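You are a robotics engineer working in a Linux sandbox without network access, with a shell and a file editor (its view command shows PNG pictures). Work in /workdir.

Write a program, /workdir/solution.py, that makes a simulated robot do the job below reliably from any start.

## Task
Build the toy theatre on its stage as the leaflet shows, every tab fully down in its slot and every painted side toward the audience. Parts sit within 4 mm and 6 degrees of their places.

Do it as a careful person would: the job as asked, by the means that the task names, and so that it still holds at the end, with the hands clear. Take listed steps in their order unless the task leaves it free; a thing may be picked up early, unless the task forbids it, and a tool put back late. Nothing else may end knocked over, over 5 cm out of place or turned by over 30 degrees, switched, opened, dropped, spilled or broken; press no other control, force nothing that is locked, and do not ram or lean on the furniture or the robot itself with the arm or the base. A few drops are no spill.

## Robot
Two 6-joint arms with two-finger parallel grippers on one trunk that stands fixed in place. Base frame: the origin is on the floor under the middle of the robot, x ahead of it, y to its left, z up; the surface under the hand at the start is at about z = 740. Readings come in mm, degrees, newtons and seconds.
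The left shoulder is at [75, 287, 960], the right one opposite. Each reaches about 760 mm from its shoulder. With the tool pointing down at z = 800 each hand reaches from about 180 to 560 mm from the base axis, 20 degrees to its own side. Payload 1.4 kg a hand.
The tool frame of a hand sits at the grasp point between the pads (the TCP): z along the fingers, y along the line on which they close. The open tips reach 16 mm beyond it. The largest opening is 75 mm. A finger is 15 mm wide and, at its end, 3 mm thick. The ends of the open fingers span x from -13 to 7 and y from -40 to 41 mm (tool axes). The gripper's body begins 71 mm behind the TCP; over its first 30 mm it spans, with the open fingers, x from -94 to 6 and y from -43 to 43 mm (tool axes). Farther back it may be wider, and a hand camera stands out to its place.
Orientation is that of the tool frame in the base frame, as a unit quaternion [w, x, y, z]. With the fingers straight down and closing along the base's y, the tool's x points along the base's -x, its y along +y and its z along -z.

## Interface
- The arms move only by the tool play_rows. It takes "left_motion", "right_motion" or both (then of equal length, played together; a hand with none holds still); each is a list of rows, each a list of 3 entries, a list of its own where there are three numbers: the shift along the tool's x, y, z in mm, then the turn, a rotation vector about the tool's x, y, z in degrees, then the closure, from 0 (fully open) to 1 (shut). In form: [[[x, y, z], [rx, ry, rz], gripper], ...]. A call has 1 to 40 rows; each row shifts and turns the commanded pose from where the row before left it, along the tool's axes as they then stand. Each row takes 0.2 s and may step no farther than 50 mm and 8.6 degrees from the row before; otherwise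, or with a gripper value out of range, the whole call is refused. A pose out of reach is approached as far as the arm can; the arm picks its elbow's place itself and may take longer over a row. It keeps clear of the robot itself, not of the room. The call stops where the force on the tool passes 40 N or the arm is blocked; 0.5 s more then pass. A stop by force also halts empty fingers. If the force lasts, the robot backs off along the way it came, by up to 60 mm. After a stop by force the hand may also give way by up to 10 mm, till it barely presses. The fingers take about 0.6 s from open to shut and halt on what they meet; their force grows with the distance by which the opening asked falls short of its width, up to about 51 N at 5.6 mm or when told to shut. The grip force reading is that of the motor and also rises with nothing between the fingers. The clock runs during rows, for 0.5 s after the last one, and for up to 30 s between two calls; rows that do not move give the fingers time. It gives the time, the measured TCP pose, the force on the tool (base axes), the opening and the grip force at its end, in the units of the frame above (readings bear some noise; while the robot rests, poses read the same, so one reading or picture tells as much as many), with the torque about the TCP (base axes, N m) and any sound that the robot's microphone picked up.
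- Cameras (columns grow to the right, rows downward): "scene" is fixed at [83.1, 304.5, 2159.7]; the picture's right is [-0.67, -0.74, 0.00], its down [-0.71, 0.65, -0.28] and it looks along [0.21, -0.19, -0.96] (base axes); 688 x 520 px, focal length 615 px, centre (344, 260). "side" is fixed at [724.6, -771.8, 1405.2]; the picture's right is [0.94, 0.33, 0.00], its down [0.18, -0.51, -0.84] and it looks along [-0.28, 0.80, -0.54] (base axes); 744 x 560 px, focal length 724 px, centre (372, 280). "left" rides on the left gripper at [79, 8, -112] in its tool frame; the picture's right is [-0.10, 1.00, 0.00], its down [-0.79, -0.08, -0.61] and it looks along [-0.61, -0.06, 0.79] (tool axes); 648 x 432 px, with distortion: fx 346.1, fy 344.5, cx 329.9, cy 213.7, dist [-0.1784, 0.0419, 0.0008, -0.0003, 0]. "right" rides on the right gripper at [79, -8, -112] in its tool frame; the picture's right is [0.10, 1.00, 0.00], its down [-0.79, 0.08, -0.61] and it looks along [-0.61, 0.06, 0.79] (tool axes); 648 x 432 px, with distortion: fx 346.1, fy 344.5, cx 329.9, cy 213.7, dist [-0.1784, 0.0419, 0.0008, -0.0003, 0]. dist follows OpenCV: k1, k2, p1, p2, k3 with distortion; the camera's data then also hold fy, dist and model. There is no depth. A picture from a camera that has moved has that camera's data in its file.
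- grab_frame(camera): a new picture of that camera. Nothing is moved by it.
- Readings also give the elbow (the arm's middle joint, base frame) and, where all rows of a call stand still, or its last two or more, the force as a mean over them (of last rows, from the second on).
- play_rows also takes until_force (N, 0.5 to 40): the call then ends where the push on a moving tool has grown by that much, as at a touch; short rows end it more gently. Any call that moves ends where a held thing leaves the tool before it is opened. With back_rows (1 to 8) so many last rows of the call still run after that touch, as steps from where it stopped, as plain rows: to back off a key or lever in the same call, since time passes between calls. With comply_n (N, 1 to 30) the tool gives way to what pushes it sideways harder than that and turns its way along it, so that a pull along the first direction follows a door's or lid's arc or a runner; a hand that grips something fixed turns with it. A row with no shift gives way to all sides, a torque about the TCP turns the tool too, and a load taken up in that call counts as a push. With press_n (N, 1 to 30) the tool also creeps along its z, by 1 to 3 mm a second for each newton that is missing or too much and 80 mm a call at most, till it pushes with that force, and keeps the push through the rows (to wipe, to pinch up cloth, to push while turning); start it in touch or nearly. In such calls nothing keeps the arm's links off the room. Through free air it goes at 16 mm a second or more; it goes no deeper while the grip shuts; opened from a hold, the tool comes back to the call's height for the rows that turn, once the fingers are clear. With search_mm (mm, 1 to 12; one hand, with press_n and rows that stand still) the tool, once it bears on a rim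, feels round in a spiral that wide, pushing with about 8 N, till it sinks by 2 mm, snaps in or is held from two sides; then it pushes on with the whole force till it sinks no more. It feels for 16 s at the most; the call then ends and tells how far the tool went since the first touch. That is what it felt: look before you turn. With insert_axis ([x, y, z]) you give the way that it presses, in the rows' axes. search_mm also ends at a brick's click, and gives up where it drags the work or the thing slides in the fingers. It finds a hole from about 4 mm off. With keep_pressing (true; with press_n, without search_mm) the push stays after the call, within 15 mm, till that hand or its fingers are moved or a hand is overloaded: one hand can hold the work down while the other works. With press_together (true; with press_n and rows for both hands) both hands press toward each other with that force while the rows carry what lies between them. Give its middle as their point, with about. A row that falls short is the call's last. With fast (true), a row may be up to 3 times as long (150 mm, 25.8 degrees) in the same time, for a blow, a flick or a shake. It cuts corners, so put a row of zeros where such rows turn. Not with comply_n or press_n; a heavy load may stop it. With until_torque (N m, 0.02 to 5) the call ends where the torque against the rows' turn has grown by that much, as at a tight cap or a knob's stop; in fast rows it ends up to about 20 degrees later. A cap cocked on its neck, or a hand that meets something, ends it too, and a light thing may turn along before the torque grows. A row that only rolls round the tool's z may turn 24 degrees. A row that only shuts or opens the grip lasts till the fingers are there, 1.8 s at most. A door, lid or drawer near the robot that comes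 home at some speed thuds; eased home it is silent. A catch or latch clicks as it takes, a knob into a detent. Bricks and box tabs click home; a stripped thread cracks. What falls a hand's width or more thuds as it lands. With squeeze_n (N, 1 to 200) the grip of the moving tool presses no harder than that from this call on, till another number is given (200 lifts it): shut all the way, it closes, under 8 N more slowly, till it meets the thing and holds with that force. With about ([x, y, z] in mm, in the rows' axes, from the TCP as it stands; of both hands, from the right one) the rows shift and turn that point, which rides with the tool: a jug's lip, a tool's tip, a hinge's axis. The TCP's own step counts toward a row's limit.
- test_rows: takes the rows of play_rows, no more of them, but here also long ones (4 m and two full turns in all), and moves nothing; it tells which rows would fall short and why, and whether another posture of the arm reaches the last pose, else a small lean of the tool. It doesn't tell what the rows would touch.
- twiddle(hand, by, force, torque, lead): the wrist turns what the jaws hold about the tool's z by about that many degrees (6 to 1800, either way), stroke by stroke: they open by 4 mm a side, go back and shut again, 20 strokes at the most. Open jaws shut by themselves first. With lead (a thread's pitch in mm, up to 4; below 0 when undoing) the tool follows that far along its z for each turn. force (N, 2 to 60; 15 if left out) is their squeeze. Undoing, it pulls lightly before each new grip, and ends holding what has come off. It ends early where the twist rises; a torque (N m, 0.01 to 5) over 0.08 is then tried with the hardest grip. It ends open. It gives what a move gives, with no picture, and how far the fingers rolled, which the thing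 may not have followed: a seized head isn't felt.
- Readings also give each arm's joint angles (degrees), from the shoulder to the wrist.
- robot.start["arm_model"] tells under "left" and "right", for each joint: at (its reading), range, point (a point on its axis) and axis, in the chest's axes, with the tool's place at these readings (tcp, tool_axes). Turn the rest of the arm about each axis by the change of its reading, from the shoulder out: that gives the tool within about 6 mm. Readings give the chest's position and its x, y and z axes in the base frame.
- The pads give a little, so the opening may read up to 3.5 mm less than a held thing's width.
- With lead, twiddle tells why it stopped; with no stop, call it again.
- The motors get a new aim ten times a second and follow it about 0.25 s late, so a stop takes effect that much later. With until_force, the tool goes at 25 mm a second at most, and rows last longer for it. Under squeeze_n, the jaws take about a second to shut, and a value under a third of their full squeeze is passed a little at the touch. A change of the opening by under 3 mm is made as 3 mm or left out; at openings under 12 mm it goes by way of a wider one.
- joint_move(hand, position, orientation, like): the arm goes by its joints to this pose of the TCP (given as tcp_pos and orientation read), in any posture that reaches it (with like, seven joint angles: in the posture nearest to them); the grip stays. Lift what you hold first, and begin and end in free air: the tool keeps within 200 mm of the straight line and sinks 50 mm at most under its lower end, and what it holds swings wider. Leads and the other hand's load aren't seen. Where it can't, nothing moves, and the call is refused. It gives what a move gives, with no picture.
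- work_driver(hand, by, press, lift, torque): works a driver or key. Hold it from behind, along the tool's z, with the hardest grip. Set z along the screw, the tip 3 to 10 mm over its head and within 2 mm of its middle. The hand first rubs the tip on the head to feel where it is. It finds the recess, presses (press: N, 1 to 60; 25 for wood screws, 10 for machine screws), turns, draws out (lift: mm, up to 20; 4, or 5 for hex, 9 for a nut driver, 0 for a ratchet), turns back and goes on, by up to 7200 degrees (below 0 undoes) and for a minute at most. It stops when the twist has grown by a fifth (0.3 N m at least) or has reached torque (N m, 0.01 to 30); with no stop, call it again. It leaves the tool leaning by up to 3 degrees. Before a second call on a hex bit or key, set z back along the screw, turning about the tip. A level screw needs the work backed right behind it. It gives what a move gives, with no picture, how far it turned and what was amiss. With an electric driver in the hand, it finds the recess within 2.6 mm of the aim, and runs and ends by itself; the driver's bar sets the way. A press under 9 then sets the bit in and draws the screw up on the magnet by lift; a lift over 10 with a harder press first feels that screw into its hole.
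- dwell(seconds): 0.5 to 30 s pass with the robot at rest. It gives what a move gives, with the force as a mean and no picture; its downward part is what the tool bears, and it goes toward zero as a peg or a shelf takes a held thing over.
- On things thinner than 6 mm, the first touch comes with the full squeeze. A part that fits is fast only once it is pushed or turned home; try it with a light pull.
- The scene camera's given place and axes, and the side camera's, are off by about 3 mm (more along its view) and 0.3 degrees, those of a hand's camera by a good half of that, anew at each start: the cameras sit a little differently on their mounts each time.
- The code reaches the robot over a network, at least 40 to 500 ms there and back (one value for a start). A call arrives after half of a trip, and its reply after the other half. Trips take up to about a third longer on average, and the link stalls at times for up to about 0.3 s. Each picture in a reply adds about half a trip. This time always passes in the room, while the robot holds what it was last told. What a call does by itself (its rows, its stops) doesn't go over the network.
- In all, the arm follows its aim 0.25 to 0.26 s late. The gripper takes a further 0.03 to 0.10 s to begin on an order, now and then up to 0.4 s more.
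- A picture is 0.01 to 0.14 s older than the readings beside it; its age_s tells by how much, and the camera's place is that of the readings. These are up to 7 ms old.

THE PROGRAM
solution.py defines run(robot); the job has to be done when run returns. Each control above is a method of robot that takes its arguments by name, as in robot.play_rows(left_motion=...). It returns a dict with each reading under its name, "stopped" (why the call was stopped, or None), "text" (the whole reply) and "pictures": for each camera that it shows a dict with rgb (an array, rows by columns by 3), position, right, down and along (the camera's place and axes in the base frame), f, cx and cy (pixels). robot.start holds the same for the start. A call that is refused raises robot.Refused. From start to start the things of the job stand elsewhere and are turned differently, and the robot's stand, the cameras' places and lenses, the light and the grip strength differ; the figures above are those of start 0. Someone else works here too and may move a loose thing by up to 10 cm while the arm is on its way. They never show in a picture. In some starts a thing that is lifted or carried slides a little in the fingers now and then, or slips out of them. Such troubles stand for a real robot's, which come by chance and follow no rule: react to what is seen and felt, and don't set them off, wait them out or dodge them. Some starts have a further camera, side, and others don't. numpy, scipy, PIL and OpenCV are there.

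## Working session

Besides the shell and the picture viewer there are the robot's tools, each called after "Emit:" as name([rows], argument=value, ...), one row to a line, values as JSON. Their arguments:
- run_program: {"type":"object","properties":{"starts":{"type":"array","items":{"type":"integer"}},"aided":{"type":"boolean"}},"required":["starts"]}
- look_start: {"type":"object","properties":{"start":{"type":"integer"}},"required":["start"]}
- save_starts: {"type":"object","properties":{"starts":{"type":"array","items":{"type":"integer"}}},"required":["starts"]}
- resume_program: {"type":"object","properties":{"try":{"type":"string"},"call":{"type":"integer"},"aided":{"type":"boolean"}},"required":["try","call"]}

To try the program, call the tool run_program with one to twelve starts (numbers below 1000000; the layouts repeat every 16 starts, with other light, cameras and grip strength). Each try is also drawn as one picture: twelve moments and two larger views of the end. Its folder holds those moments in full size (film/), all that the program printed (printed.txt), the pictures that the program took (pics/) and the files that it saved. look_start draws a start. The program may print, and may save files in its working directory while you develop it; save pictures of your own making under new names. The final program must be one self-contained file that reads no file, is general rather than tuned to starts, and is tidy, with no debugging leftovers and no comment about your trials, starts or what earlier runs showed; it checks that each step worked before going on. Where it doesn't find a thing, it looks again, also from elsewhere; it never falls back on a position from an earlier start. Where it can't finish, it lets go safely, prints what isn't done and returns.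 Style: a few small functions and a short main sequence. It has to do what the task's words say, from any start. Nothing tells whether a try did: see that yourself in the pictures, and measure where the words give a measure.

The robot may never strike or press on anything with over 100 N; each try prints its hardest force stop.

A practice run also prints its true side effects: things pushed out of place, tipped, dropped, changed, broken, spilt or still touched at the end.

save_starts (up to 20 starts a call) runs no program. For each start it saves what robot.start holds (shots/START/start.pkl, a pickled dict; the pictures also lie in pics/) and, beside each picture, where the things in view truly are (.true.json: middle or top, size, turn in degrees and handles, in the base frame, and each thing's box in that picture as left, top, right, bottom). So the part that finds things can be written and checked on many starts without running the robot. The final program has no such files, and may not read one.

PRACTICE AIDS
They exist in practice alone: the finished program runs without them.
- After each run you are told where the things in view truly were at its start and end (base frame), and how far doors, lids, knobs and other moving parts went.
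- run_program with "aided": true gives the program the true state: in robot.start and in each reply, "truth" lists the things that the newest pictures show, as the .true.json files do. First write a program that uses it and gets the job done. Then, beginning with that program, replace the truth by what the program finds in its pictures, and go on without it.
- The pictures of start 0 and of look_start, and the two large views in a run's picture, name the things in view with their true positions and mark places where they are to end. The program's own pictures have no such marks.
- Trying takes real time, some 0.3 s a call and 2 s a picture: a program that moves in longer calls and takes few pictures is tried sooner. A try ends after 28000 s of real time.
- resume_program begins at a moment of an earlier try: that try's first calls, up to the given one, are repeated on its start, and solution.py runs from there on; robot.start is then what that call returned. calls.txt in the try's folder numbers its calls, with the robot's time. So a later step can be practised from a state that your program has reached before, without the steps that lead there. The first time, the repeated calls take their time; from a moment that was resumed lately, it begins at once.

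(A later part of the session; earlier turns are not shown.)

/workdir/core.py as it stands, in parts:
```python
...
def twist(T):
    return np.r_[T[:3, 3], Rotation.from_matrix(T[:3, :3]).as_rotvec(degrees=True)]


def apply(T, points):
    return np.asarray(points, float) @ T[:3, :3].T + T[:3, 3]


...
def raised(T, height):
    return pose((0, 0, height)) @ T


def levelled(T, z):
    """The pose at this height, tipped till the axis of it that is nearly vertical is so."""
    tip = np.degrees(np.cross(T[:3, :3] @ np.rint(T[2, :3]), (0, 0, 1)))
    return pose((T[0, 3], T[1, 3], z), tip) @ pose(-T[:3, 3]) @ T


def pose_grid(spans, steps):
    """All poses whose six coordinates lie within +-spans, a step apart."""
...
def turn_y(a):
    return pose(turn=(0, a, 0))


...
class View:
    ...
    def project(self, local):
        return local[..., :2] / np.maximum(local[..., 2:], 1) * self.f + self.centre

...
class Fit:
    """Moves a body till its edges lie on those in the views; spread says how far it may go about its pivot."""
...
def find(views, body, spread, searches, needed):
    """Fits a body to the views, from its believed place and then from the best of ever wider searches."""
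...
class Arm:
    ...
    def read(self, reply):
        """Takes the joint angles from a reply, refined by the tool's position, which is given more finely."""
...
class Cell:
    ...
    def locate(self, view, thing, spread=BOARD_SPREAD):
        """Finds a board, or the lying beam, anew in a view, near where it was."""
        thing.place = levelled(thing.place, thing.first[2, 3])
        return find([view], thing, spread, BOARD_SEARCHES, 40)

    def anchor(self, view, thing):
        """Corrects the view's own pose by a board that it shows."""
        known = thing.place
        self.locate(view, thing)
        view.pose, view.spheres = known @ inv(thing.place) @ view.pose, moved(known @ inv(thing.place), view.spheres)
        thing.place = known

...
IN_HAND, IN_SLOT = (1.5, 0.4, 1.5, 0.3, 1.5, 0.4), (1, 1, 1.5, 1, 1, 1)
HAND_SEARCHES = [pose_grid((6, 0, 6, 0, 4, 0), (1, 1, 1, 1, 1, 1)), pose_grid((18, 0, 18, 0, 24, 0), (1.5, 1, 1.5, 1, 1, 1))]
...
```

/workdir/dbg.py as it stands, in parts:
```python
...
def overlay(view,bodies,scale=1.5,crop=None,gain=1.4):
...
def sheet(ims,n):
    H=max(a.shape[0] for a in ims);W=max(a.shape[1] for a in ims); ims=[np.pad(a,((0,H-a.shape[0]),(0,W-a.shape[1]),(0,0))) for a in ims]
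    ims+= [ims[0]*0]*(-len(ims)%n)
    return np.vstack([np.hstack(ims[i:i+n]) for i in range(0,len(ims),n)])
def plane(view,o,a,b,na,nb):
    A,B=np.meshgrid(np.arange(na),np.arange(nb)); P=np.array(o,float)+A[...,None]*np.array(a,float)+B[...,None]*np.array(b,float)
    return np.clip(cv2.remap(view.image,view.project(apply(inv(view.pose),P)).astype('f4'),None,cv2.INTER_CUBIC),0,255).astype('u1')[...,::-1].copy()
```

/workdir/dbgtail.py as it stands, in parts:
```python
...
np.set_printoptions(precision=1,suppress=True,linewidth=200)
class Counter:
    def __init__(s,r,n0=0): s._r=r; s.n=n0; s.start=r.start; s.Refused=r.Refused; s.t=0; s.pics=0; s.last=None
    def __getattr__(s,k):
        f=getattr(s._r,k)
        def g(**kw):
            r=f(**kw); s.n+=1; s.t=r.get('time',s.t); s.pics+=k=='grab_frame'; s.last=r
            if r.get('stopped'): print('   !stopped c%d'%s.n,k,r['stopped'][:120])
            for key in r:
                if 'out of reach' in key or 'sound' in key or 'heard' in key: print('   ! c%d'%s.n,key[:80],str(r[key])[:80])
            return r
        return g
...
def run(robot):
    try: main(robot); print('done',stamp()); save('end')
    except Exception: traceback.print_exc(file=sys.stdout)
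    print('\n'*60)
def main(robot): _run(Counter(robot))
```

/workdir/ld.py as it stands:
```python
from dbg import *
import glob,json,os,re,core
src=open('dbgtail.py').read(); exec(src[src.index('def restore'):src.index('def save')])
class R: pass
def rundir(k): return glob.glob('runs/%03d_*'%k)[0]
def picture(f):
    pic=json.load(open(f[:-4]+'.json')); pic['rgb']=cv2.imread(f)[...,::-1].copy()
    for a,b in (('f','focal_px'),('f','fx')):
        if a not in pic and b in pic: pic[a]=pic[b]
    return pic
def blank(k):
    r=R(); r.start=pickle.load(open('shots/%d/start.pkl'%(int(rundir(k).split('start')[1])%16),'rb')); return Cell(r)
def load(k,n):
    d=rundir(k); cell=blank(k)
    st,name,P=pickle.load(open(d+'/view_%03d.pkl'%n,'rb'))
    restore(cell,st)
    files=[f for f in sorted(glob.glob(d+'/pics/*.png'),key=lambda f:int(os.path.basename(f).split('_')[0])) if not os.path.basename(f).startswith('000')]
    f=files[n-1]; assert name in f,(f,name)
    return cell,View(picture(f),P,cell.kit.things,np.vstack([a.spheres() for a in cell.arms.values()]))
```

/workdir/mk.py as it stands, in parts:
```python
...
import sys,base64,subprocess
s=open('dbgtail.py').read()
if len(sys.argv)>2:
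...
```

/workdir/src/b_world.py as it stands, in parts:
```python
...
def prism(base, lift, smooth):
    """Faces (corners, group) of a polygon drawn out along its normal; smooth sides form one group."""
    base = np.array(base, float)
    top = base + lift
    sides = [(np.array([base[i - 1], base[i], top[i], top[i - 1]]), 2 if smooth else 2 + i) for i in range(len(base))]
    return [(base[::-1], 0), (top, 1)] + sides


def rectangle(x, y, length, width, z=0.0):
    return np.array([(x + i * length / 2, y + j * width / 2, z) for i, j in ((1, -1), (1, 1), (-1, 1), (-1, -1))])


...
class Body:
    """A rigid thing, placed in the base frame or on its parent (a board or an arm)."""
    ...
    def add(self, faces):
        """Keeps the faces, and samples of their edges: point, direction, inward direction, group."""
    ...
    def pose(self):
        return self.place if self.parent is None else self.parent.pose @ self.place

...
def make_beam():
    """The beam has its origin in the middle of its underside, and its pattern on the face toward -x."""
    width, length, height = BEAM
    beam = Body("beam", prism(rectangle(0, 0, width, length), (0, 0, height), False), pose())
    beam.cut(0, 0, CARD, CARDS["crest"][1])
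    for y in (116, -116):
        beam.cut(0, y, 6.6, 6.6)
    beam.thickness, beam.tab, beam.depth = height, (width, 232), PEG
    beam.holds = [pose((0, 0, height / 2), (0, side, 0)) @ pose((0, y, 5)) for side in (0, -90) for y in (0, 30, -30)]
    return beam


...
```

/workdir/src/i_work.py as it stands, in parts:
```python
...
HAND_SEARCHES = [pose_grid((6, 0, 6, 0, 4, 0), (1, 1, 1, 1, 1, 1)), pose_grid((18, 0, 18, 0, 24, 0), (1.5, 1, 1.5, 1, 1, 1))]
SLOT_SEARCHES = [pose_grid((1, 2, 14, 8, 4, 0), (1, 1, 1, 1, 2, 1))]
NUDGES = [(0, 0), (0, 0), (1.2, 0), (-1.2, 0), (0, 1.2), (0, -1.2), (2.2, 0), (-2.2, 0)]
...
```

```bash
cd /workdir; head -60 runs/017_start13/printed.txt | cut -c1-170; cat > zoom.py <<'E'
from ld import *
import sys
def zoom(v,part,half=45,scale=5,extra=[],at=(0,0,15)):
    c=v.project(apply(inv(v.pose)@part.pose,at)); c=np.clip(c,half,v.size-half-1).astype(int)
    return overlay(v,[part]+extra,scale,(c[0]-half,c[1]-half,c[0]+half,c[1]+half))
def pair(k,n,name,base='stage'):
    cell,other=load(k,n); _,own=load(k,n-1); own.things=cell.kit.things; part=cell.kit.parts[name]; st=[b for b in cell.kit.boards if b.name==base][0]
    cell.locate(own,st); cell.anchor(other,st); return cell,own,other,part
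E
cat > t40.py <<'E'
from zoom import *
cell,own,other,part=pair(17,42,'wave')
A=[zoom(own,part,120,2.5,[cell.kit.stage]),zoom(other,part,100,3,[cell.kit.stage])]
f=Fit([own,other],part,IN_SLOT); print(f.count,f.share,twist(part.place))
cv2.imwrite('v/a.png',sheet(A,2))
E
python3 t40.py
```

```text
cal t141 c40 p15 [432.8  29.8 770.3  -0.   -0.    1. ] [array([-2.2, -0.4,  1. ,  0.9, -0.6,  1.8]), array([ 2. , -0.3,  0.3, -3. ,  0.8,  0.3])]
       spot [-152.     0.   -21.3    0.     0.     0. ]
       loc v16 stage n580 0.92 at[-0.  -0.  -0.6 -0.  -0.   0. ]
       loc v16 left rack n159 0.87 at[ 0.4 -1.6 -0.2 -0.  -0.   0. ]
       loc v16 right rack n179 0.81 at[ 0.1  1.2 -0.3  0.  -0.   0. ]
     fit v17 beam n256 0.86 d[0.15, 0.24, 0.3] mv[-1.1 -2.2  1.  -0.5 -4.6 -0.3]
     fit v17 beam n265 0.85 d[0.15, 0.24, 0.3] mv[-0.   0.   0.  -0.5 -4.7  0. ]
beam t155 c44 p17 [-153.1   -2.2  -20.3   -0.5   -4.7   -0.3]
== pull right rack t155 c44 p17
== pull left rack t155 c44 p17
== bridge t155 c44 p17
   pick bridge t155 c44 p17 left cost 4.8 pinch(0,50) z=(0.00,-0.50,-0.87) open 29
       loc v18 left rack n77 0.90 at[-3.2  1.  -0.9  0.3  0.3  0.1]
       grip 0 2.2
   insert t177 c51 p18 stage [58.  0.  0.]
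       loc v19 stage n345 0.99 at[-0.4 -2.6  1.1 -0.3 -0.2 -0.2]
       loc v20 stage n321 0.84 at[ 0.1  2.1  0.7  0.2  0.  -0. ]
     fit v20 bridge n109 0.89 d[0.21, 0.11, 0.14] mv[ 0.2 -2.1  0.4 -0.1 -0.1 -0.1]
       tab 0.77 h 14.7 [-0.3 -0.8  2.7 -0.1  0.2  0.1]
       tab 0.83 h 15.0 [-0.8  0.5  3.  -0.   0.1 -0. ]
       tab 1.46 h 16.2 [-0.3  1.5  4.2  0.4  0.2  0.1]
       loc v21 stage n355 0.99 at[-0.5 -2.2  0.8 -0.3 -0.2 -0.2]
       loc v22 stage n316 0.88 at[ 0.7  2.2  1.3  0.2 -0.1 -0.1]
     fit v22 bridge n100 0.89 d[0.3, 0.11, 0.19] mv[ 0.3  0.  -0.1  0.1 -0.1 -0.1]
       tab 1.02 h 16.4 [-0.1  1.   4.4  0.4  0.1  0.1]
       tab 0.57 h 17.3 [ 0.6 -0.6  5.3 -0.2 -0.1 -0. ]
       loc v23 stage n351 0.99 at[-0.4 -2.2  0.8 -0.3 -0.1 -0.1]
       loc v24 stage n324 0.88 at[ 0.9  2.2  1.5  0.3 -0.1 -0.1]
     fit v24 bridge n96 0.90 d[0.28, 0.11, 0.18] mv[ 0.2  0.1  0.  -0.1 -0.1 -0.1]
       tab 0.50 h 17.4 [ 0.4 -0.5  5.4 -0.1 -0.1 -0.1]
       tab 0.71 h 8.1 [ 0.5 -0.7 -3.9 -0.1 -0.2 -0. ]
       grip 29.0 29.2
       loc v25 stage n316 1.00 at[ 0.7 -2.1  1.9 -0.3 -0.3 -0.2]
       loc v26 stage n297 0.89 at[ 1.4  2.2  2.1  0.3 -0.1 -0.1]
     fit v26 bridge n111 0.87 d[0.13, 0.16, 0.14] mv[-0.   0.   0.4 -0.2  0.1  0. ]
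   seated bridge True [-0.   0.   0.4 -0.2  0.1  0. ]
== gondola t225 c72 p26
   pick gondola t225 c72 p26 left cost 4.9 pinch(2,28) z=(0.00,-0.50,-0.87) open 29
       loc v27 left rack n100 0.97 at[-2.5  0.6 -0.9  0.   0.1  0.1]
       grip 0 2.2
   insert t246 c79 p27 stage [30.  0.  0.]
       loc v28 stage n345 0.97 at[-0.8 -2.4  1.  -0.3 -0.1 -0.2]
       loc v29 stage n332 0.89 at[ 0.1  2.2  0.9  0.2 -0.  -0.1]
     fit v29 gondola n77 0.79 d[0.16, 0.15, 0.16] mv[ 0.1 -1.7 -0.2  0.2  0.  -0.2]
       tab 0.48 h 16.8 [ 0.1 -0.5  4.8 -0.3 -0.3 -0.1]
       loc v30 stage n342 0.95 at[-1.  -2.1  0.9 -0.3 -0.1 -0.2]
       loc v31 stage n331 0.91 at[ 0.2  2.3  1.2  0.2 -0.1 -0.1]
     fit v31 gondola n77 0.83 d[0.17, 0.16, 0.16] mv[ 0.2 -0.1  0.1 -0.1 -0.1 -0.2]
       tab 0.91 h 17.0 [ 0.4 -0.9  5.  -0.4 -0.3 -0.1]
       tab 0.82 h 16.5 [ 0.7  0.8  4.5 -0.   0.   0. ]
       tab 1.33 h 16.1 [-0.2  1.3  4.1  0.3  0.1  0.2]
       tab 0.92 h 14.9 [-0.9  0.4  2.9  0.   0.3 -0.1]
       loc v32 stage n347 0.94 at[-1.4 -1.9  0.8 -0.3 -0.1 -0.2]
       loc v33 stage n314 0.92 at[ 0.9  2.3  1.8  0.3 -0.1 -0.1]
     fit v33 gondola n73 0.83 d[0.18, 0.15, 0.17] mv[ 0.2  0.5 -0.1  0.4 -0.  -0.2]
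       tab 0.83 h 14.9 [-0.5  0.8  2.9  0.4  0.2 -0.1]
       tab 0.67 h 6.2 [ 0.5  0.7 -5.8  0.3  0.1 -0.1]
       grip 15.0 15.1
       loc v34 stage n338 0.98 at[-0.3 -2.2  1.9 -0.3 -0.2 -0.2]
       loc v35 stage n297 0.88 at[ 1.2  1.9  2.5  0.4 -0.1 -0.1]
74.0 0.6727272666115703 [ 1.95 -0.15  0.2   0.05  0.82 -0.1 ]
```

View /workdir/v/a.png

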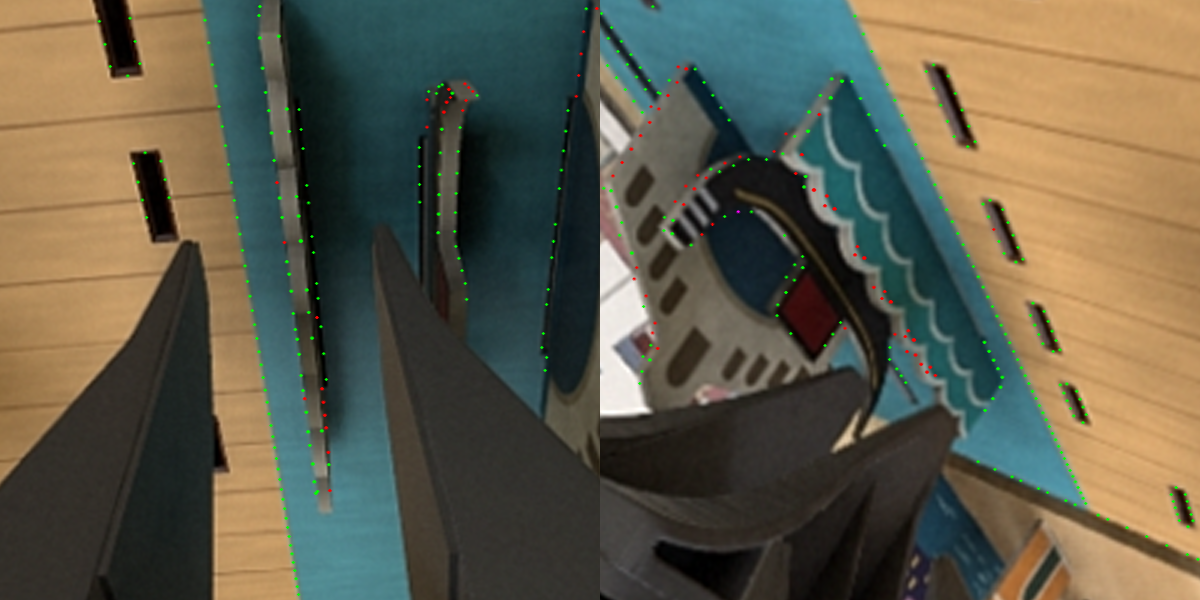

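```bash
cd /workdir; cat > t40.py <<'E'
from zoom import *
cell,v=load(17,17); b=cell.kit.beam
f=cell.locate(v,b); print(twist(b.place), twist(inv(b.place)@v.pose))
A=[zoom(v,b,60,5,[],(0,y,12)) for y in (100,-100)]
b.place=levelled(b.place,749); f=Fit([v],b,(5,5,5,.1,.1,1)); print(f.count,f.share,twist(b.place))
A+=[zoom(v,b,60,5,[],(0,y,12)) for y in (100,-100)]
cv2.imwrite('v/a.png',sheet(A,2))
E
python3 t40.py
```

```text
[279.78  25.05 749.96  -0.48  -4.63   0.63] [-117.26    1.52  264.02  103.59  102.08   39.85]
239.0 0.7635782723208362 [279.17  24.65 749.42  -0.01  -0.08   0.98]
```

View /workdir/v/a.png

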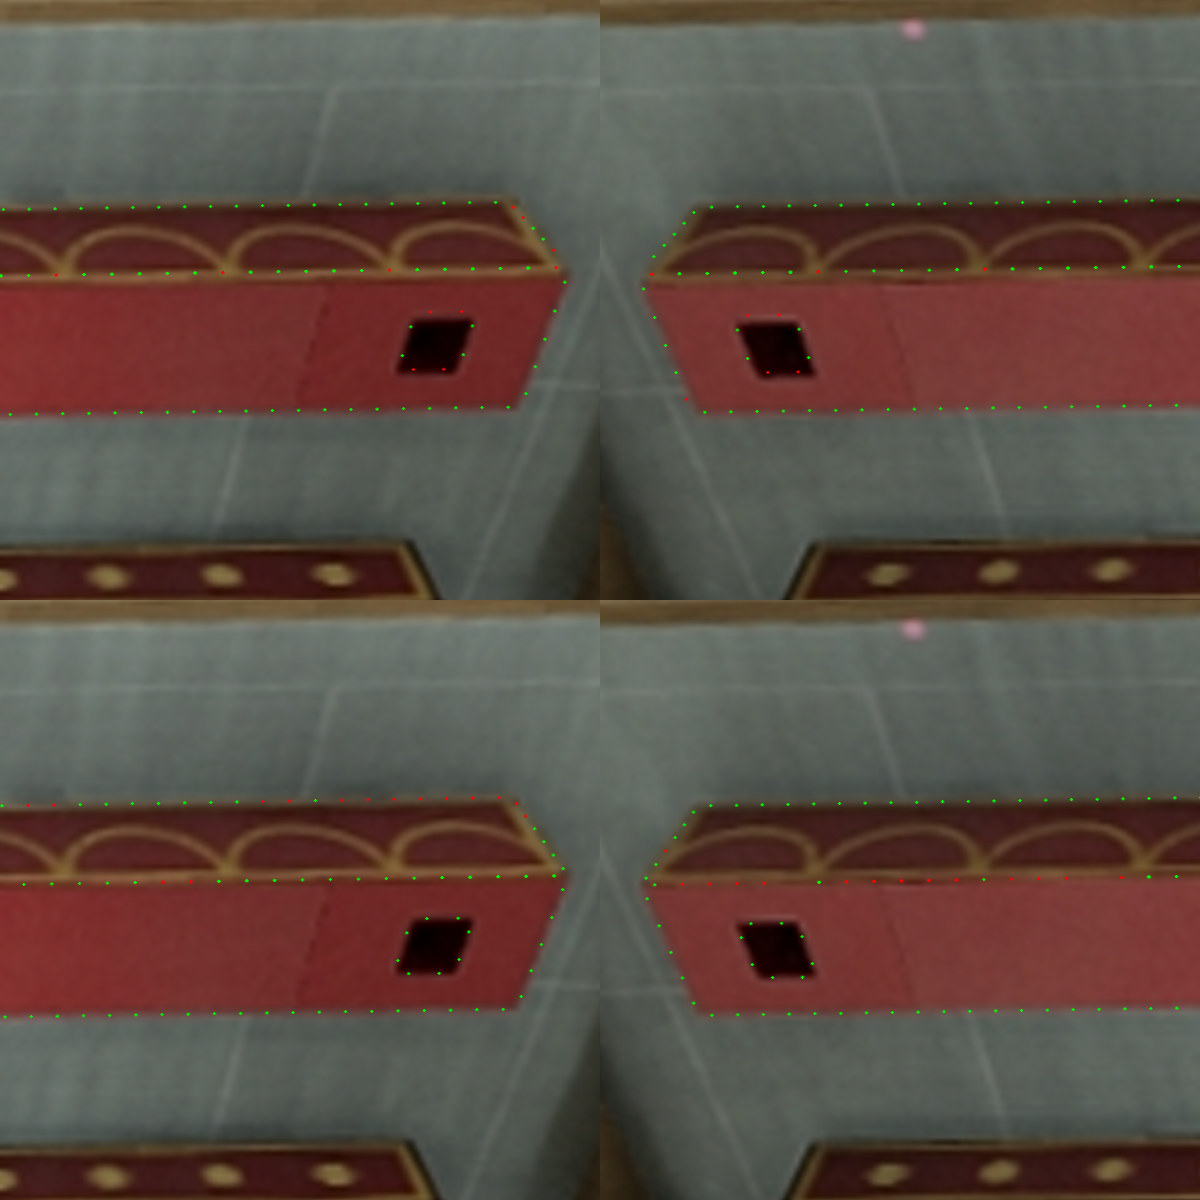

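```bash
cd /workdir; cat > t40.py <<'E'
from zoom import *
cell,v=load(17,17); b=cell.kit.beam
keep=b.samples; b.samples=keep[keep[:,0]>-10.9]
f=Fit([v],b,(5,5,5,.1,.1,1));f=Fit([v],b,(5,5,5,.1,.1,1)); print(f.count,f.share,twist(b.place)); T=b.place
R=T[:3,:3]
im=plane(v,apply(T,(-11,140,30)),R@(0,-.2,0),R@(0,0,-.2),1400,180)
im=np.clip(im*2.,0,255).astype('u1')
for z in (0,24): im[int((30-z)*5),::6]=(0,255,0)
for y in (132,-132): im[::6,int((140-y)*5)]=(0,255,0)
cv2.imwrite('v/a.png',im)
print(np.c_[30-np.arange(0,180,3)*.2,im[::3,300:1100].mean(1)[:,::-1]])
E
python3 t40.py | awk '{printf "%s;", $0}' | tr -s ' '; ls runs/016_start13/pics | head -40
```

```text
106.0 0.9464285629783165 [279. 24.72 749.56 -0.01 0.01 0.93];[[ 30. 184.09 74.44 71.94]; [ 29.4 184.22 74.42 72.01]; [ 28.8 184.29 74.5 72.23]; [ 28.2 183.9 74.49 72.19]; [ 27.6 183.03 74.45 72.02]; [ 27. 182.34 75.58 72.3 ]; [ 26.4 180.63 77.18 71.98]; [ 25.8 175.21 76.87 68.49]; [ 25.2 167.57 76.24 62.98]; [ 24.6 161.59 78.74 59.37]; [ 24. 132.94 114.18 49.95]; [ 23.4 162.22 96.94 65.12]; [ 22.8 166.72 108.03 72.2 ]; [ 22.2 167.13 112.95 75.64]; [ 21.6 158.66 106.43 70.35]; [ 21. 141.59 89.2 56.84]; [ 20.4 125.3 71.26 43.89]; [ 19.8 116.76 60.52 38.38]; [ 19.2 115.25 56.98 39.51]; [ 18.6 117.24 57.46 43.34]; [ 18. 119.16 58.55 46.63]; [ 17.4 120.35 59.44 48.73]; [ 16.8 120.96 60.37 49.94]; [ 16.2 121.06 60.93 50.38]; [ 15.6 120.62 61.23 50.32]; [ 15. 120.08 61.47 49.99]; [ 14.4 119.47 61.78 49.62]; [ 13.8 118.97 62.24 49.2 ]; [ 13.2 118.39 62.66 48.64]; [ 12.6 118.02 63.46 48.23]; [ 12. 118.52 65.17 48.46]; [ 11.4 120.24 67.89 49.98]; [ 10.8 123.08 71.69 52.88]; [ 10.2 126.07 75.43 56.17]; [ 9.6 127.2 76.93 57.92]; [ 9. 124.86 74.62 56.72]; [ 8.4 119.44 68.78 52.76]; [ 7.8 112.44 61.12 47.5 ]; [ 7.2 105.83 53.69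 42.62]; [ 6.6 100.96 48.08 39.36]; [ 6. 97.95 44.57 37.7 ]; [ 5.4 96.06 42.74 36.88]; [ 4.8 94.06 41.49 35.51]; [ 4.2 91.49 40.68 33.44]; [ 3.6 89.5 41.4 31.79]; [ 3. 89.72 45.28 32.66]; [ 2.4 93.51 53.81 37.97]; [ 1.8 101.33 67.33 48.52]; [ 1.2 111.92 84.37 63.51]; [ 0.6 121.56 100.84 79.17]; [ 0. 105.97 137.04 76.7 ]; [ -0.6 128.69 120.99 101.69]; [ -1.2 127.48 125.14 108.34]; [ -1.8 125.61 127.62 113.56]; [ -2.4 123.79 129.08 117.6 ]; [ -3. 122.13 129.66 120.18]; [ -3.6 121.22 130.22 122.21]; [ -4.2 121.02 131.06 123.94]; [ -4.8 121.23 131.75 125.17]; [ -5.4 121.59 132.39 126.03]];192_left.json
192_left.png
196_right.json
196_right.png
206_right.json
206_right.png
207_left.json
207_left.png
210_right.json
210_right.png
211_left.json
211_left.png
300_right.json
300_right.png
301_left.json
301_left.png
```

View /workdir/v/a.png

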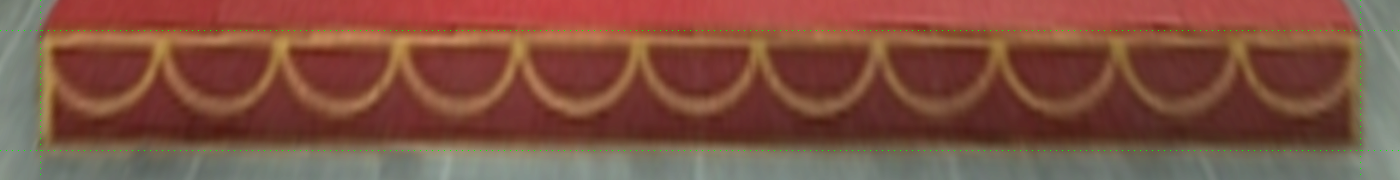

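```bash
cd /workdir; python3 - <<'E'
s=open('src/b_world.py').read()
s=s.replace('''    beam = Body("beam", prism(rectangle(0, 0, width, length), (0, 0, height), False), pose())
''','''    beam = Body("beam", [(corners, 2) for corners, _ in prism(rectangle(0, 0, width, length), (0, 0, height), True)], pose())
    beam.add([(apply(turn_y(-90), rectangle(height / 2, 0, height - 4.2, length - 4.2, width / 2 + 0.05)), Body.SLOT)])
''')
open('src/b_world.py','w').write(s)
s=open('src/i_work.py').read()
s=s.replace("SLOT_SEARCHES = [pose_grid((1, 2, 14, 8, 4, 0), (1, 1, 1, 1, 2, 1))]","SLOT_SEARCHES = [raised(pose_grid((1, 2, 7, 8, 4, 0), (1, 1, 1, 1, 2, 1)), 7)]")
open('src/i_work.py','w').write(s)
s=open('dbgtail.py').read()
s=s.replace("class Counter:","""_print=print; LOG=[]
def print(*a,**k):
    with open('log.txt','a') as f: _print(*a,file=f)
    t=' '.join(map(str,a))
    if t.lstrip().startswith(('!','done','Traceback','Not ')): LOG.append(t.strip()[-400:] if t.startswith('Trace') else t.strip()[:130])
class Counter:""",1)
s=s.replace("""    except Exception: traceback.print_exc(file=sys.stdout)
    print('\\n'*60)""","""    except Exception: print(traceback.format_exc())
    _print('\\n'.join(LOG[:4]+LOG[4:][-4:]))""")
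open('dbgtail.py','w').write(s)
E
python3 mk.py tail0.py
cat > t40.py <<'E'
from zoom import *
cell,v=load(17,17); b=cell.kit.beam
f=cell.locate(v,b); print(f.count,f.share,twist(b.place))
E
python3 t40.py
```

```text
280.0 0.8069164241875607 [279.26  24.99 749.65  -0.36  -1.41   0.7 ]
```

Emit:
run_program(starts=[13,0])

```text
start 13: the program ran to its end; ended at 1103 s after 376 calls; force stops 0; side effects: none; picture: runs/018_start13/film.png
truly, at the start (base frame, mm): toy stage middle [431.0, 18.0, 760.0], turned -91.0 degrees; cream bridge middle [411.0, 351.0, 795.0], turned -91.0 degrees; black gondola middle [354.0, 249.0, 781.0], turned -91.0 degrees; teal wave strip middle [300.0, 344.0, 771.0], turned -91.0 degrees; red harlequin figure middle [346.0, -291.0, 791.0], turned -91.0 degrees; pink lady figure middle [345.0, -347.0, 791.0], turned -91.0 degrees; white clown figure middle [348.0, -179.0, 794.0], turned -91.0 degrees; black doctor figure middle [347.0, -235.0, 792.0], turned -91.0 degrees; orange house middle [464.0, 230.0, 822.0], turned -91.0 degrees; pink house middle [465.0, 320.0, 822.0], turned -91.0 degrees; blue backdrop middle [522.0, 299.0, 829.0], turned -91.0 degrees; left red curtain middle [512.0, -195.0, 822.0], turned -91.0 degrees; right red curtain middle [511.0, -275.0, 822.0], turned -91.0 degrees; gold mask crest middle [291.0, -262.0, 784.0], turned -91.0 degrees; striped column middle [456.0, -309.0, 829.0], turned -91.0 degrees; striped column middle [455.0, -356.0, 829.0], turned -91.0 degrees
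truly, at the end (base frame, mm): toy stage middle [431.0, 18.0, 760.0], turned -91.0 degrees; cream bridge middle [489.0, 18.0, 800.0], turned -91.0 degrees; black gondola middle [461.0, 17.0, 786.0], turned -91.0 degrees; teal wave strip middle [433.0, 18.0, 776.0], turned -91.0 degrees; red harlequin figure middle [405.0, 73.0, 796.0], turned -91.0 degrees; pink lady figure middle [405.0, 36.0, 796.0], turned -91.0 degrees; white clown figure middle [404.0, 0.0, 799.0], turned -91.0 degrees; black doctor figure middle [404.0, -36.0, 797.0], turned -91.0 degrees; orange house middle [492.0, 101.0, 827.0], turned -91.0 degrees; pink house middle [488.0, -67.0, 827.0], turned -91.0 degrees; blue backdrop middle [521.0, 17.0, 834.0], turned -91.0 degrees; left red curtain middle [378.0, 111.0, 827.0], turned -91.0 degrees; right red curtain middle [508.0, -275.0, 822.0], turned -91.0 degrees; gold mask crest middle [288.0, -261.0, 784.0], turned -91.0 degrees; striped column middle [452.0, -309.0, 829.0], turned -91.0 degrees; striped column middle [451.0, -356.0, 829.0], turned -91.0 degrees
!TROUBLE the stage is not seen where it should be t1102 c376 p113 ['release', 'both_views', 'locate', 'find', 'find']
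!find failed v112 stage
views
    cell.locate(own, base)
    ~~~~~~~~~~~^^^^^^^^^^^
  File "solution.py", line 726, in locate
    return find([view], thing, spread, BOARD_SEARCHES, 40)
  File "solution.py", line 1396, in find
    fit=_find(views,body,*a)
  File "solution.py", line 479, in find
    raise Trouble(f"the {body.name} is not seen where it should be")
<run_path>.Trouble: the stage is not seen where it should be

start 0: the program ran to its end; ended at 880 s after 344 calls; force stops 0; side effects: none; picture: runs/018_start0/film.png
truly, at the start (base frame, mm): toy stage middle [485.0, 40.0, 760.0], turned -90.0 degrees; cream bridge middle [460.0, 372.0, 795.0], turned -90.0 degrees; black gondola middle [405.0, 270.0, 781.0], turned -90.0 degrees; teal wave strip middle [350.0, 364.0, 771.0], turned -90.0 degrees; red harlequin figure middle [405.0, -270.0, 791.0], turned -90.0 degrees; pink lady figure middle [405.0, -326.0, 791.0], turned -90.0 degrees; white clown figure middle [405.0, -158.0, 794.0], turned -90.0 degrees; black doctor figure middle [405.0, -215.0, 792.0], turned -90.0 degrees; orange house middle [515.0, 252.0, 822.0], turned -90.0 degrees; pink house middle [515.0, 342.0, 822.0], turned -90.0 degrees; blue backdrop middle [572.0, 322.0, 829.0], turned -90.0 degrees; left red curtain middle [570.0, -172.0, 822.0], turned -90.0 degrees; right red curtain middle [570.0, -252.0, 822.0], turned -90.0 degrees; gold mask crest middle [350.0, -242.0, 784.0], turned -90.0 degrees; striped column middle [515.0, -287.0, 829.0], turned -90.0 degrees; striped column middle [515.0, -334.0, 829.0], turned -90.0 degrees
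truly, at the end (base frame, mm): toy stage middle [437.0, 39.0, 760.0], turned -90.0 degrees; cream bridge middle [495.0, 39.0, 800.0], turned -90.0 degrees; black gondola middle [467.0, 38.0, 786.0], turned -90.0 degrees; teal wave strip middle [439.0, 38.0, 776.0], turned -90.0 degrees; red harlequin figure middle [411.0, 86.0, 799.0], turned -90.0 degrees; pink lady figure middle [377.0, -328.0, 791.0], turned -89.0 degrees; white clown figure middle [375.0, -160.0, 794.0], turned -90.0 degrees; black doctor figure middle [376.0, -216.0, 792.0], turned -90.0 degrees; orange house middle [450.0, 252.0, 822.0], turned -90.0 degrees; pink house middle [450.0, 342.0, 822.0], turned -90.0 degrees; blue backdrop middle [505.0, 322.0, 829.0], turned -90.0 degrees; left red curtain middle [544.0, -172.0, 822.0], turned -89.0 degrees; right red curtain middle [545.0, -252.0, 822.0], turned -89.0 degrees; gold mask crest middle [321.0, -244.0, 784.0], turned -89.0 degrees; striped column middle [487.0, -288.0, 829.0], turned -89.0 degrees; striped column middle [487.0, -335.0, 829.0], turned -89.0 degrees
!TROUBLE the harlequin is not seen where it should be t880 c344 p87 ['run', 'set_part', 'release', 'find', 'find']
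!find failed v87 harlequin
ind(both_views(cell, stance.arm, holder), part, IN_SLOT, SLOT_SEARCHES, 12)
    ~~~~^^^^^^^^^^^^^^^^^^^^^^^^^^^^^^^^^^^^^^^^^^^^^^^^^^^^^^^^^^^^^^^^^^^^^^^^
  File "solution.py", line 1396, in find
    fit=_find(views,body,*a)
  File "solution.py", line 479, in find
    raise Trouble(f"the {body.name} is not seen where it should be")
<run_path>.Trouble: the harlequin is not seen where it should be
```

```bash
cd /workdir; grep -v "loc v\|grip " runs/018_start0/log.txt | cut -c1-150 | head -40; echo; tail -60 runs/018_start0/log.txt | head -40 | cut -c1-150
```

```text
cal t152 c42 p16 [483.6  28.1 773.2   0.    0.   -1.3] [array([ 1.4, -0.7,  0.3, -1.1,  0.4,  4.7]), array([-1.1,  0.1,  0.5,  1.7,  0.6, -3.2])]
       spot [-152.     8.   -24.2   -0.    -0.    -3. ]
     fit v18 beam n283 0.81 d[0.19, 0.3, 0.21] mv[-0.3 -9.5  2.7 -0.2 -1.4  2.8]
     fit v18 beam n283 0.84 d[0.18, 0.28, 0.2] mv[ 0.  -0.1 -0.1 -0.1 -1.4  0.1]
beam t166 c46 p18 [-152.7   -1.5  -21.5   -0.1   -1.4   -0.2]
== pull right rack t166 c46 p18
       spot [-152.    -0.   -24.2   -0.    -0.     3. ]
       shove -46 t210 c70 p20 [-39.9  -1.6   0.4]
       spot [-152.    -0.   -24.2   -0.    -0.     3. ]
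== pull left rack t225 c75 p21
       spot [-152.     8.   -24.2   -0.    -0.    -0. ]
       shove -80 t262 c106 p23 [-73.8   1.1  -0.4]
       spot [-152.     8.   -24.2   -0.    -0.    -0. ]
== bridge t275 c111 p24
   pick bridge t275 c111 p24 left cost 5.3 pinch(0,50) z=(0.00,-0.64,-0.77) open 29
   insert t295 c118 p25 stage [58.  0.  0.]
     fit v27 bridge n70 0.81 d[0.24, 0.13, 0.15] mv[ 0.2  0.6 -1.1 -0.1 -0.1 -0.1]
       tab 1.20 h 15.7 [-1.   1.2  3.7  0.   0.3  0.1]
       tab 2.16 h 18.6 [ 2.1 -0.   6.6 -0.1 -0.4  0.1]
       tab 0.26 h 16.2 [ 0.2  0.2  4.2  0.1 -0.1  0.1]
     fit v29 bridge n64 0.70 d[0.21, 0.12, 0.18] mv[ 0.1 -1.8 -0.1  0.6 -0.2  0. ]
       tab 1.13 h 15.8 [-0.1 -1.1  3.8  0.6 -0.   0.2]
       tab 1.17 h 17.0 [ 0.1 -1.2  5.  -0.2 -0.3  0. ]
       tab 1.00 h 16.9 [ 1.  -0.5  4.9 -0.  -0.2 -0.1]
       tab 0.23 h 14.2 [-0.1  0.2  2.2  0.2  0.3  0.2]
     fit v31 bridge n61 0.71 d[0.28, 0.13, 0.21] mv[ 0.  -0.3  0.1 -0.1 -0.1  0.1]
       tab 0.36 h 14.4 [ 0.2 -0.1  2.4  0.1  0.3  0.4]
       tab 1.30 h 9.9 [ 1.1 -0.8 -2.1 -0.   0.1  0.3]
       tab 0.61 h 16.9 [ 0.2 -0.6  4.9 -0.1 -0.2  0. ]
     fit v33 bridge n72 0.82 d[0.22, 0.13, 0.14] mv[ 0.1  0.2  0.1 -0.4 -0.1  0. ]
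       tab 0.85 h 17.2 [ 0.2 -0.9  5.2 -0.6 -0.2 -0.1]
       tab 0.80 h 16.3 [ 0.8  0.2  4.3 -0.   0.1 -0.1]
       tab 1.31 h 17.9 [ 1.3 -0.1  5.9  0.  -0.3 -0.1]
       tab 0.96 h 16.9 [ 0.9 -0.9  4.9  0.  -0.2 -0.1]
     fit v35 bridge n75 0.80 d[0.19, 0.12, 0.14] mv[-0.2 -0.6  0.2  0.1  0.   0.2]
       tab 1.14 h 16.7 [ 0.3 -1.1  4.7  0.1 -0.   0.1]
       tab 0.89 h 15.5 [-0.7 -0.9  3.5  0.   0.2 -0.2]
     fit v37 bridge n66 0.73 d[0.24, 0.13, 0.16] mv[ 0.1  0.4 -0.4  0.6 -0.2  0.1]
       tab 0.35 h 15.3 [-0.1 -0.4  3.3  0.6 -0.  -0.2]
       tab 0.77 h 7.8 [ 0.7 -0.5 -4.2  0.6 -0.2 -0.2]

       loc v76 stage n405 0.99 at[-48.   -1.3  -0.2   0.    0.    0. ]
       loc v76 left rack n127 0.99 at[-64.6  -0.4  -0.   -0.    0.    0.2]
       loc v76 right rack n198 0.87 at[-28.8  -0.7  -0.    0.    0.    0.5]
== harlequin t806 c312 p76
   pick harlequin t806 c312 p76 right cost 4.8 pinch(0,44) z=(0.00,0.50,-0.87) open 29
       loc v77 right rack n76 0.80 at[-31.2  -2.3  -2.8  -0.4   0.3   1. ]
       grip 0 2.5
   insert t823 c318 p77 stage [-26.  54.   0.]
       loc v78 stage n180 0.98 at[-50.3   1.8   1.    0.6  -0.1   0. ]
       loc v79 stage n324 0.95 at[-47.5  -1.9  -0.6  -0.1   0.1   0.1]
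     fit v79 harlequi n39 0.67 d[0.47, 0.19, 0.41] mv[ 0.   1.2  0.3  0.  -0.  -0.1]
       tab 2.00 h 16.8 [ 2.  -1.2  4.8 -0.3 -0.  -0.2]
       tab 0.43 h 15.7 [-0.4 -0.2  3.7  0.1  0.2  0. ]
       loc v80 stage n182 0.97 at[-51.    2.1   0.8   0.6  -0.    0.1]
       loc v81 stage n328 0.97 at[-47.2  -2.2  -0.1  -0.2   0.1   0.1]
     fit v81 harlequi n31 0.65 d[0.64, 0.19, 0.47] mv[ 0.  -0.4 -0.4 -0.  -0.  -0. ]
       tab 0.94 h 15.4 [ 0.4 -0.9  3.4  0.   0.2 -0. ]
       tab 1.11 h 13.9 [-0.2 -1.1  1.9 -0.3 -0.1 -0.1]
       tab 1.48 h 17.1 [0.1 1.5 5.1 0.1 0.2 0. ]
       tab 1.49 h 15.7 [ 1.5 -0.7  3.7 -0.1 -0.1 -0.1]
       loc v82 stage n188 0.96 at[-50.7   1.9   0.6   0.6   0.    0. ]
       loc v83 stage n321 0.96 at[-46.9  -2.5   0.5  -0.2   0.1   0.2]
     fit v83 harlequi n30 0.67 d[0.67, 0.19, 0.55] mv[ 0.   0.1  0.2 -2.4 -0.  -0.1]
       tab 1.07 h 15.9 [ 1.1 -0.9  3.9 -2.5 -0.2 -0.1]
       tab 0.97 h 16.4 [-1.   0.5  4.4 -0.1  0.1  0.1]
       tab 0.69 h 16.2 [-0.6  0.7  4.2 -0.   0.   0.1]
       loc v84 stage n187 0.96 at[-51.    1.5   0.6   0.6  -0.    0. ]
       loc v85 stage n304 0.95 at[-46.6  -2.7   0.9  -0.3   0.    0.2]
     fit v85 harlequi n30 0.65 d[0.69, 0.2, 0.41] mv[ 0.1 -0.3 -0.2  0.1 -0.  -0. ]
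       tab 0.82 h 16.1 [-0.3  0.8  4.1  0.   0.1  0.2]
       tab 1.39 h 7.8 [ 0.3  1.4 -4.2  0.2 -0.   0.1]
       grip 29.0 29.4
       loc v86 stage n165 0.98 at[-47.9   0.4   2.1   0.6  -0.1  -0.1]
       loc v87 stage n331 0.95 at[-46.3  -2.9   1.4  -0.3   0.    0.2]
   !TROUBLE the harlequin is not seen where it should be t880 c344 p87 ['run', 'set_part', 'release', 'find', 'find']
   !find failed v87 harlequin
Traceback (most recent call last):
  File "solution.py", line 1422, in run
    try: main(robot); print('done',stamp()); save('end')
         ~~~~^^^^^^^
```

```bash
cd /workdir; grep "==\|seated\|pick\|insert" runs/018_start13/log.txt | cut -c1-110 | tail -42; tail -45 runs/018_start13/log.txt | head -24 | cut -c1-150
```

```text
   pick gondola t223 c69 p24 left cost 4.9 pinch(2,28) z=(0.00,-0.50,-0.87) open 29
   insert t244 c76 p25 stage [30.  0.  0.]
   seated gondola True [ 0.1  0.1 -0.1  0.3 -0.3 -0. ]
== wave t302 c95 p31
   pick wave t302 c95 p31 left cost 5.2 pinch(16,16) z=(0.00,-0.00,-1.00) open 29
   insert t325 c102 p32 stage [2. 0. 0.]
   seated wave True [-1.2 -0.5  0.6  0.   3.2 -0. ]
== pull stage t402 c131 p42
== harlequin t402 c131 p42
   pick harlequin t402 c131 p42 right cost 4.8 pinch(0,44) z=(0.00,0.50,-0.87) open 29
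   insert t426 c138 p43 stage [-26.  54.   0.]
   seated harlequin True [-0.2  0.4  0.1  0.1 -0.1 -0.4]
== lady t487 c158 p49
   pick lady t487 c158 p49 right cost 4.3 pinch(0,44) z=(0.00,0.34,-0.94) open 29
   insert t509 c165 p50 stage [-26.  18.   0.]
   seated lady True [-0.4 -0.4  0.   0.6 -0.1  0.4]
== clown t566 c183 p56
   pick clown t566 c183 p56 right cost 5.2 pinch(0,36) z=(0.00,0.34,-0.94) open 29
   insert t587 c190 p57 stage [-26. -18.   0.]
   seated clown True [ 0.  -0.2  0.  -0.   0.7  0.3]
== doctor t645 c211 p65
   pick doctor t645 c211 p65 right cost 5.0 pinch(0,44) z=(0.00,0.34,-0.94) open 29
   insert t665 c218 p66 stage [-26. -54.   0.]
   seated doctor True [-0.4 -0.1  0.2  0.5  0.2  0.2]
== pink house t723 c237 p72
   pick pink house t723 c237 p72 left cost 5.8 pinch(14,75) z=(0.00,-0.64,-0.77) open 29
   insert t754 c245 p73 stage [ 58. -84.   0.]
   seated pink house True [ 0.2 -0.2 -1.1  0.1  0.2  0.2]
== orange house t822 c272 p83
   pick orange house t822 c272 p83 left cost 5.7 pinch(0,100) z=(0.00,-0.34,-0.94) open 29
   insert t840 c278 p84 stage [58. 84.  0.]
   seated orange house True [ 0.3 -0.1 -1.3 -0.1 -0.  -0. ]
== backdrop t878 c294 p90
   pick backdrop t878 c294 p90 left cost 6.4 pinch(0,126) z=(0.00,-0.34,-0.94) open 29
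   insert t895 c300 p91 stage [86.  0.  0.]
   seated backdrop False [ 1.1  0.1 13.9  0.1  2.1 -0. ]
   pick backdrop t951 c320 p97 left cost 7.1 pinch(15,126) z=(0.00,-0.50,-0.87) open 29
   insert t966 c326 p98 stage [86.  0.  0.]
   seated backdrop True [ 0.6 -0.3  0.2 -0.   3.1 -0.1]
== left curtain t1017 c350 p106
   pick left curtain t1017 c350 p106 right cost 7.4 pinch(2,90) z=(0.00,0.50,-0.87) open 29
   insert t1042 c357 p107 stage [-54.   96.6   0. ]
       loc v107 right rack n62 0.98 at[-3.2 -0.8 -0.5  0.   0.  -0.2]
       grip 0 2.2
   insert t1042 c357 p107 stage [-54.   96.6   0. ]
       loc v108 stage n90 0.99 at[-0.6  3.5  2.   0.4  0.   0.2]
       loc v109 stage n228 0.98 at[-0.8 -0.2 -0.1 -0.1  0.3  0.2]
     fit v109 left cur n84 0.76 d[0.21, 0.18, 0.26] mv[-0.4  3.  -0.5 -0.7  0.1 -0.1]
       tab 0.81 h 16.4 [ 0.2 -0.8  4.4  0.  -0.1 -0. ]
       tab 0.36 h 15.9 [ 0.2 -0.4  3.9  0.1  0.1  0.1]
       loc v110 stage n84 0.99 at[-0.8  3.7  1.4  0.5  0.   0.2]
       loc v111 stage n243 0.98 at[-0.7 -0.4  0.3 -0.2  0.3  0.2]
     fit v111 left cur n88 0.80 d[0.22, 0.18, 0.28] mv[-0.4 -0.2 -0.5 -0.   0.1 -0.1]
       tab 0.71 h 15.8 [ 0.4 -0.7  3.8 -0.1  0.1  0.1]
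       tab 0.19 h 4.8 [ 0.2 -0.  -7.2 -0.1  0.1  0. ]
       grip 29.0 29.2
   !TROUBLE the stage is not seen where it should be t1102 c376 p113 ['release', 'both_views', 'locate', 'find', 'find']
   !find failed v112 stage
Traceback (most recent call last):
  File "solution.py", line 1422, in run
    try: main(robot); print('done',stamp()); save('end')
         ~~~~^^^^^^^
  File "solution.py", line 1425, in main
    def main(robot): _run(Counter(robot))
                     ~~~~^^^^^^^^^^^^^^^^
  File "solution.py", line 1327, in run
```

```bash
cd /workdir; sed -i 's/^def rundir(k).*/def rundir(k): return glob.glob("runs\/%03d_*"%k if isinstance(k,int) else "runs\/%03d_start%d"%k)[0]/' ld.py; cat > t40.py <<'E'
from zoom import *
A=[];B=[]
for n in (83,85,87):
    cell,own,other,part=pair((18,0),n,'harlequin')
    try: find([own,other],part,IN_HAND,HAND_SEARCHES,12)
    except Trouble: pass
    A.append(zoom(own,part,100,2.2,[cell.kit.stage])); B.append(zoom(other,part,55,4,[cell.kit.stage]))
    print(apply(inv(part.pose),other.pose[:3,3]))
cv2.imwrite('v/a.png',sheet(A+B,3))
E
python3 t40.py
```

```text
[-205.18  116.23  157.36]
[-204.24  111.78  159.88]
[-204.65  112.31  176.11]
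```

View /workdir/v/a.png

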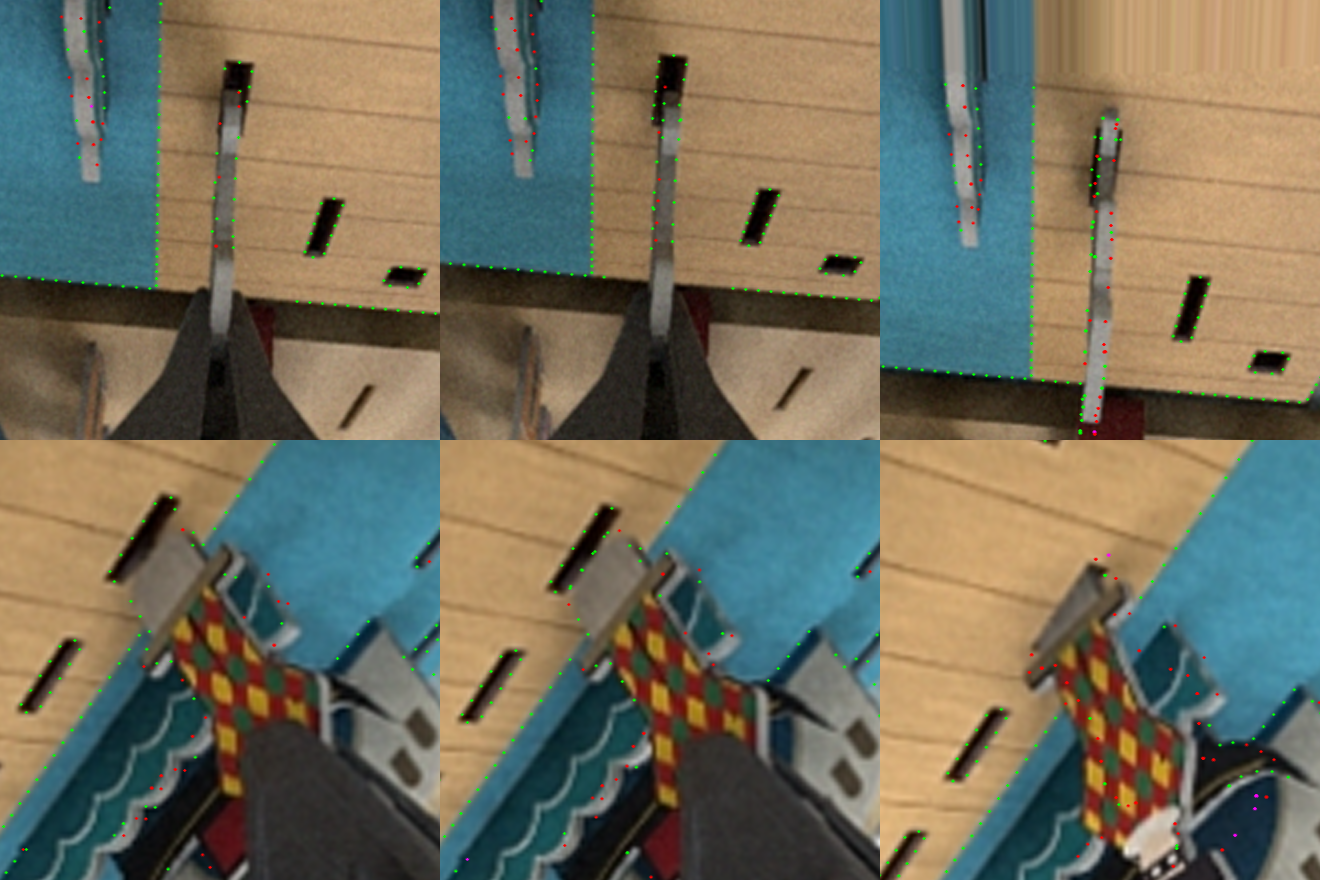

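```bash
cd /workdir; grep -n "backdrop" runs/018_start13/log.txt | cut -c1-130; cat > t40.py <<'E'
from zoom import *
cell,own,other,part=pair((18,13),97,'backdrop')
f=Fit([own,other],part,IN_SLOT); print(f.count,f.share,twist(part.place))
A=[overlay(own,[part,cell.kit.stage],.8),overlay(other,[part,cell.kit.stage],.8)]
cell,v=load((18,13),112); A.append(overlay(v,[cell.kit.stage,cell.kit.parts['left curtain']],.8))
cell,v=load((18,13),113); A.append(overlay(v,[cell.kit.stage,cell.kit.parts['left curtain']],.8))
cv2.imwrite('v/a.png',sheet(A,2))
E
python3 t40.py
```

```text
223:== backdrop t878 c294 p90
224:   pick backdrop t878 c294 p90 left cost 6.4 pinch(0,126) z=(0.00,-0.34,-0.94) open 29
230:     fit v93 backdrop n111 0.99 d[0.23, 0.11, 0.24] mv[-0.2 -2.5  0.  -0.3  0.  -0.1]
236:     fit v95 backdrop n110 0.95 d[0.22, 0.12, 0.26] mv[-0.1  0.1 -0.8  0.2 -0.  -0.1]
242:     fit v97 backdrop n198 0.72 d[0.16, 0.14, 0.69] mv[ 1.1  0.1 13.9  0.1  2.1 -0. ]
243:   seated backdrop False [ 1.1  0.1 13.9  0.1  2.1 -0. ]
244:   pick backdrop t951 c320 p97 left cost 7.1 pinch(15,126) z=(0.00,-0.50,-0.87) open 29
250:     fit v100 backdrop n124 0.90 d[0.28, 0.12, 0.35] mv[-0.7 -3.  -1.7  0.2 -0.1 -0.1]
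256:     fit v102 backdrop n116 0.89 d[0.33, 0.14, 0.46] mv[-0.5  0.5 -1.3  0.2 -0.1 -0.2]
262:     fit v104 backdrop n105 0.91 d[0.34, 0.14, 0.47] mv[ 0.2  0.  -1.6 -0.1 -0.4 -0.2]
268:     fit v106 backdrop n288 0.95 d[0.1, 0.11, 0.15] mv[ 0.6 -0.3  0.2 -0.   3.1 -0.1]
269:   seated backdrop True [ 0.6 -0.3  0.2 -0.   3.1 -0.1]
125.0 0.5760368637048993 [86.98  0.31 -0.78  1.13 -0.03 -0.11]
```

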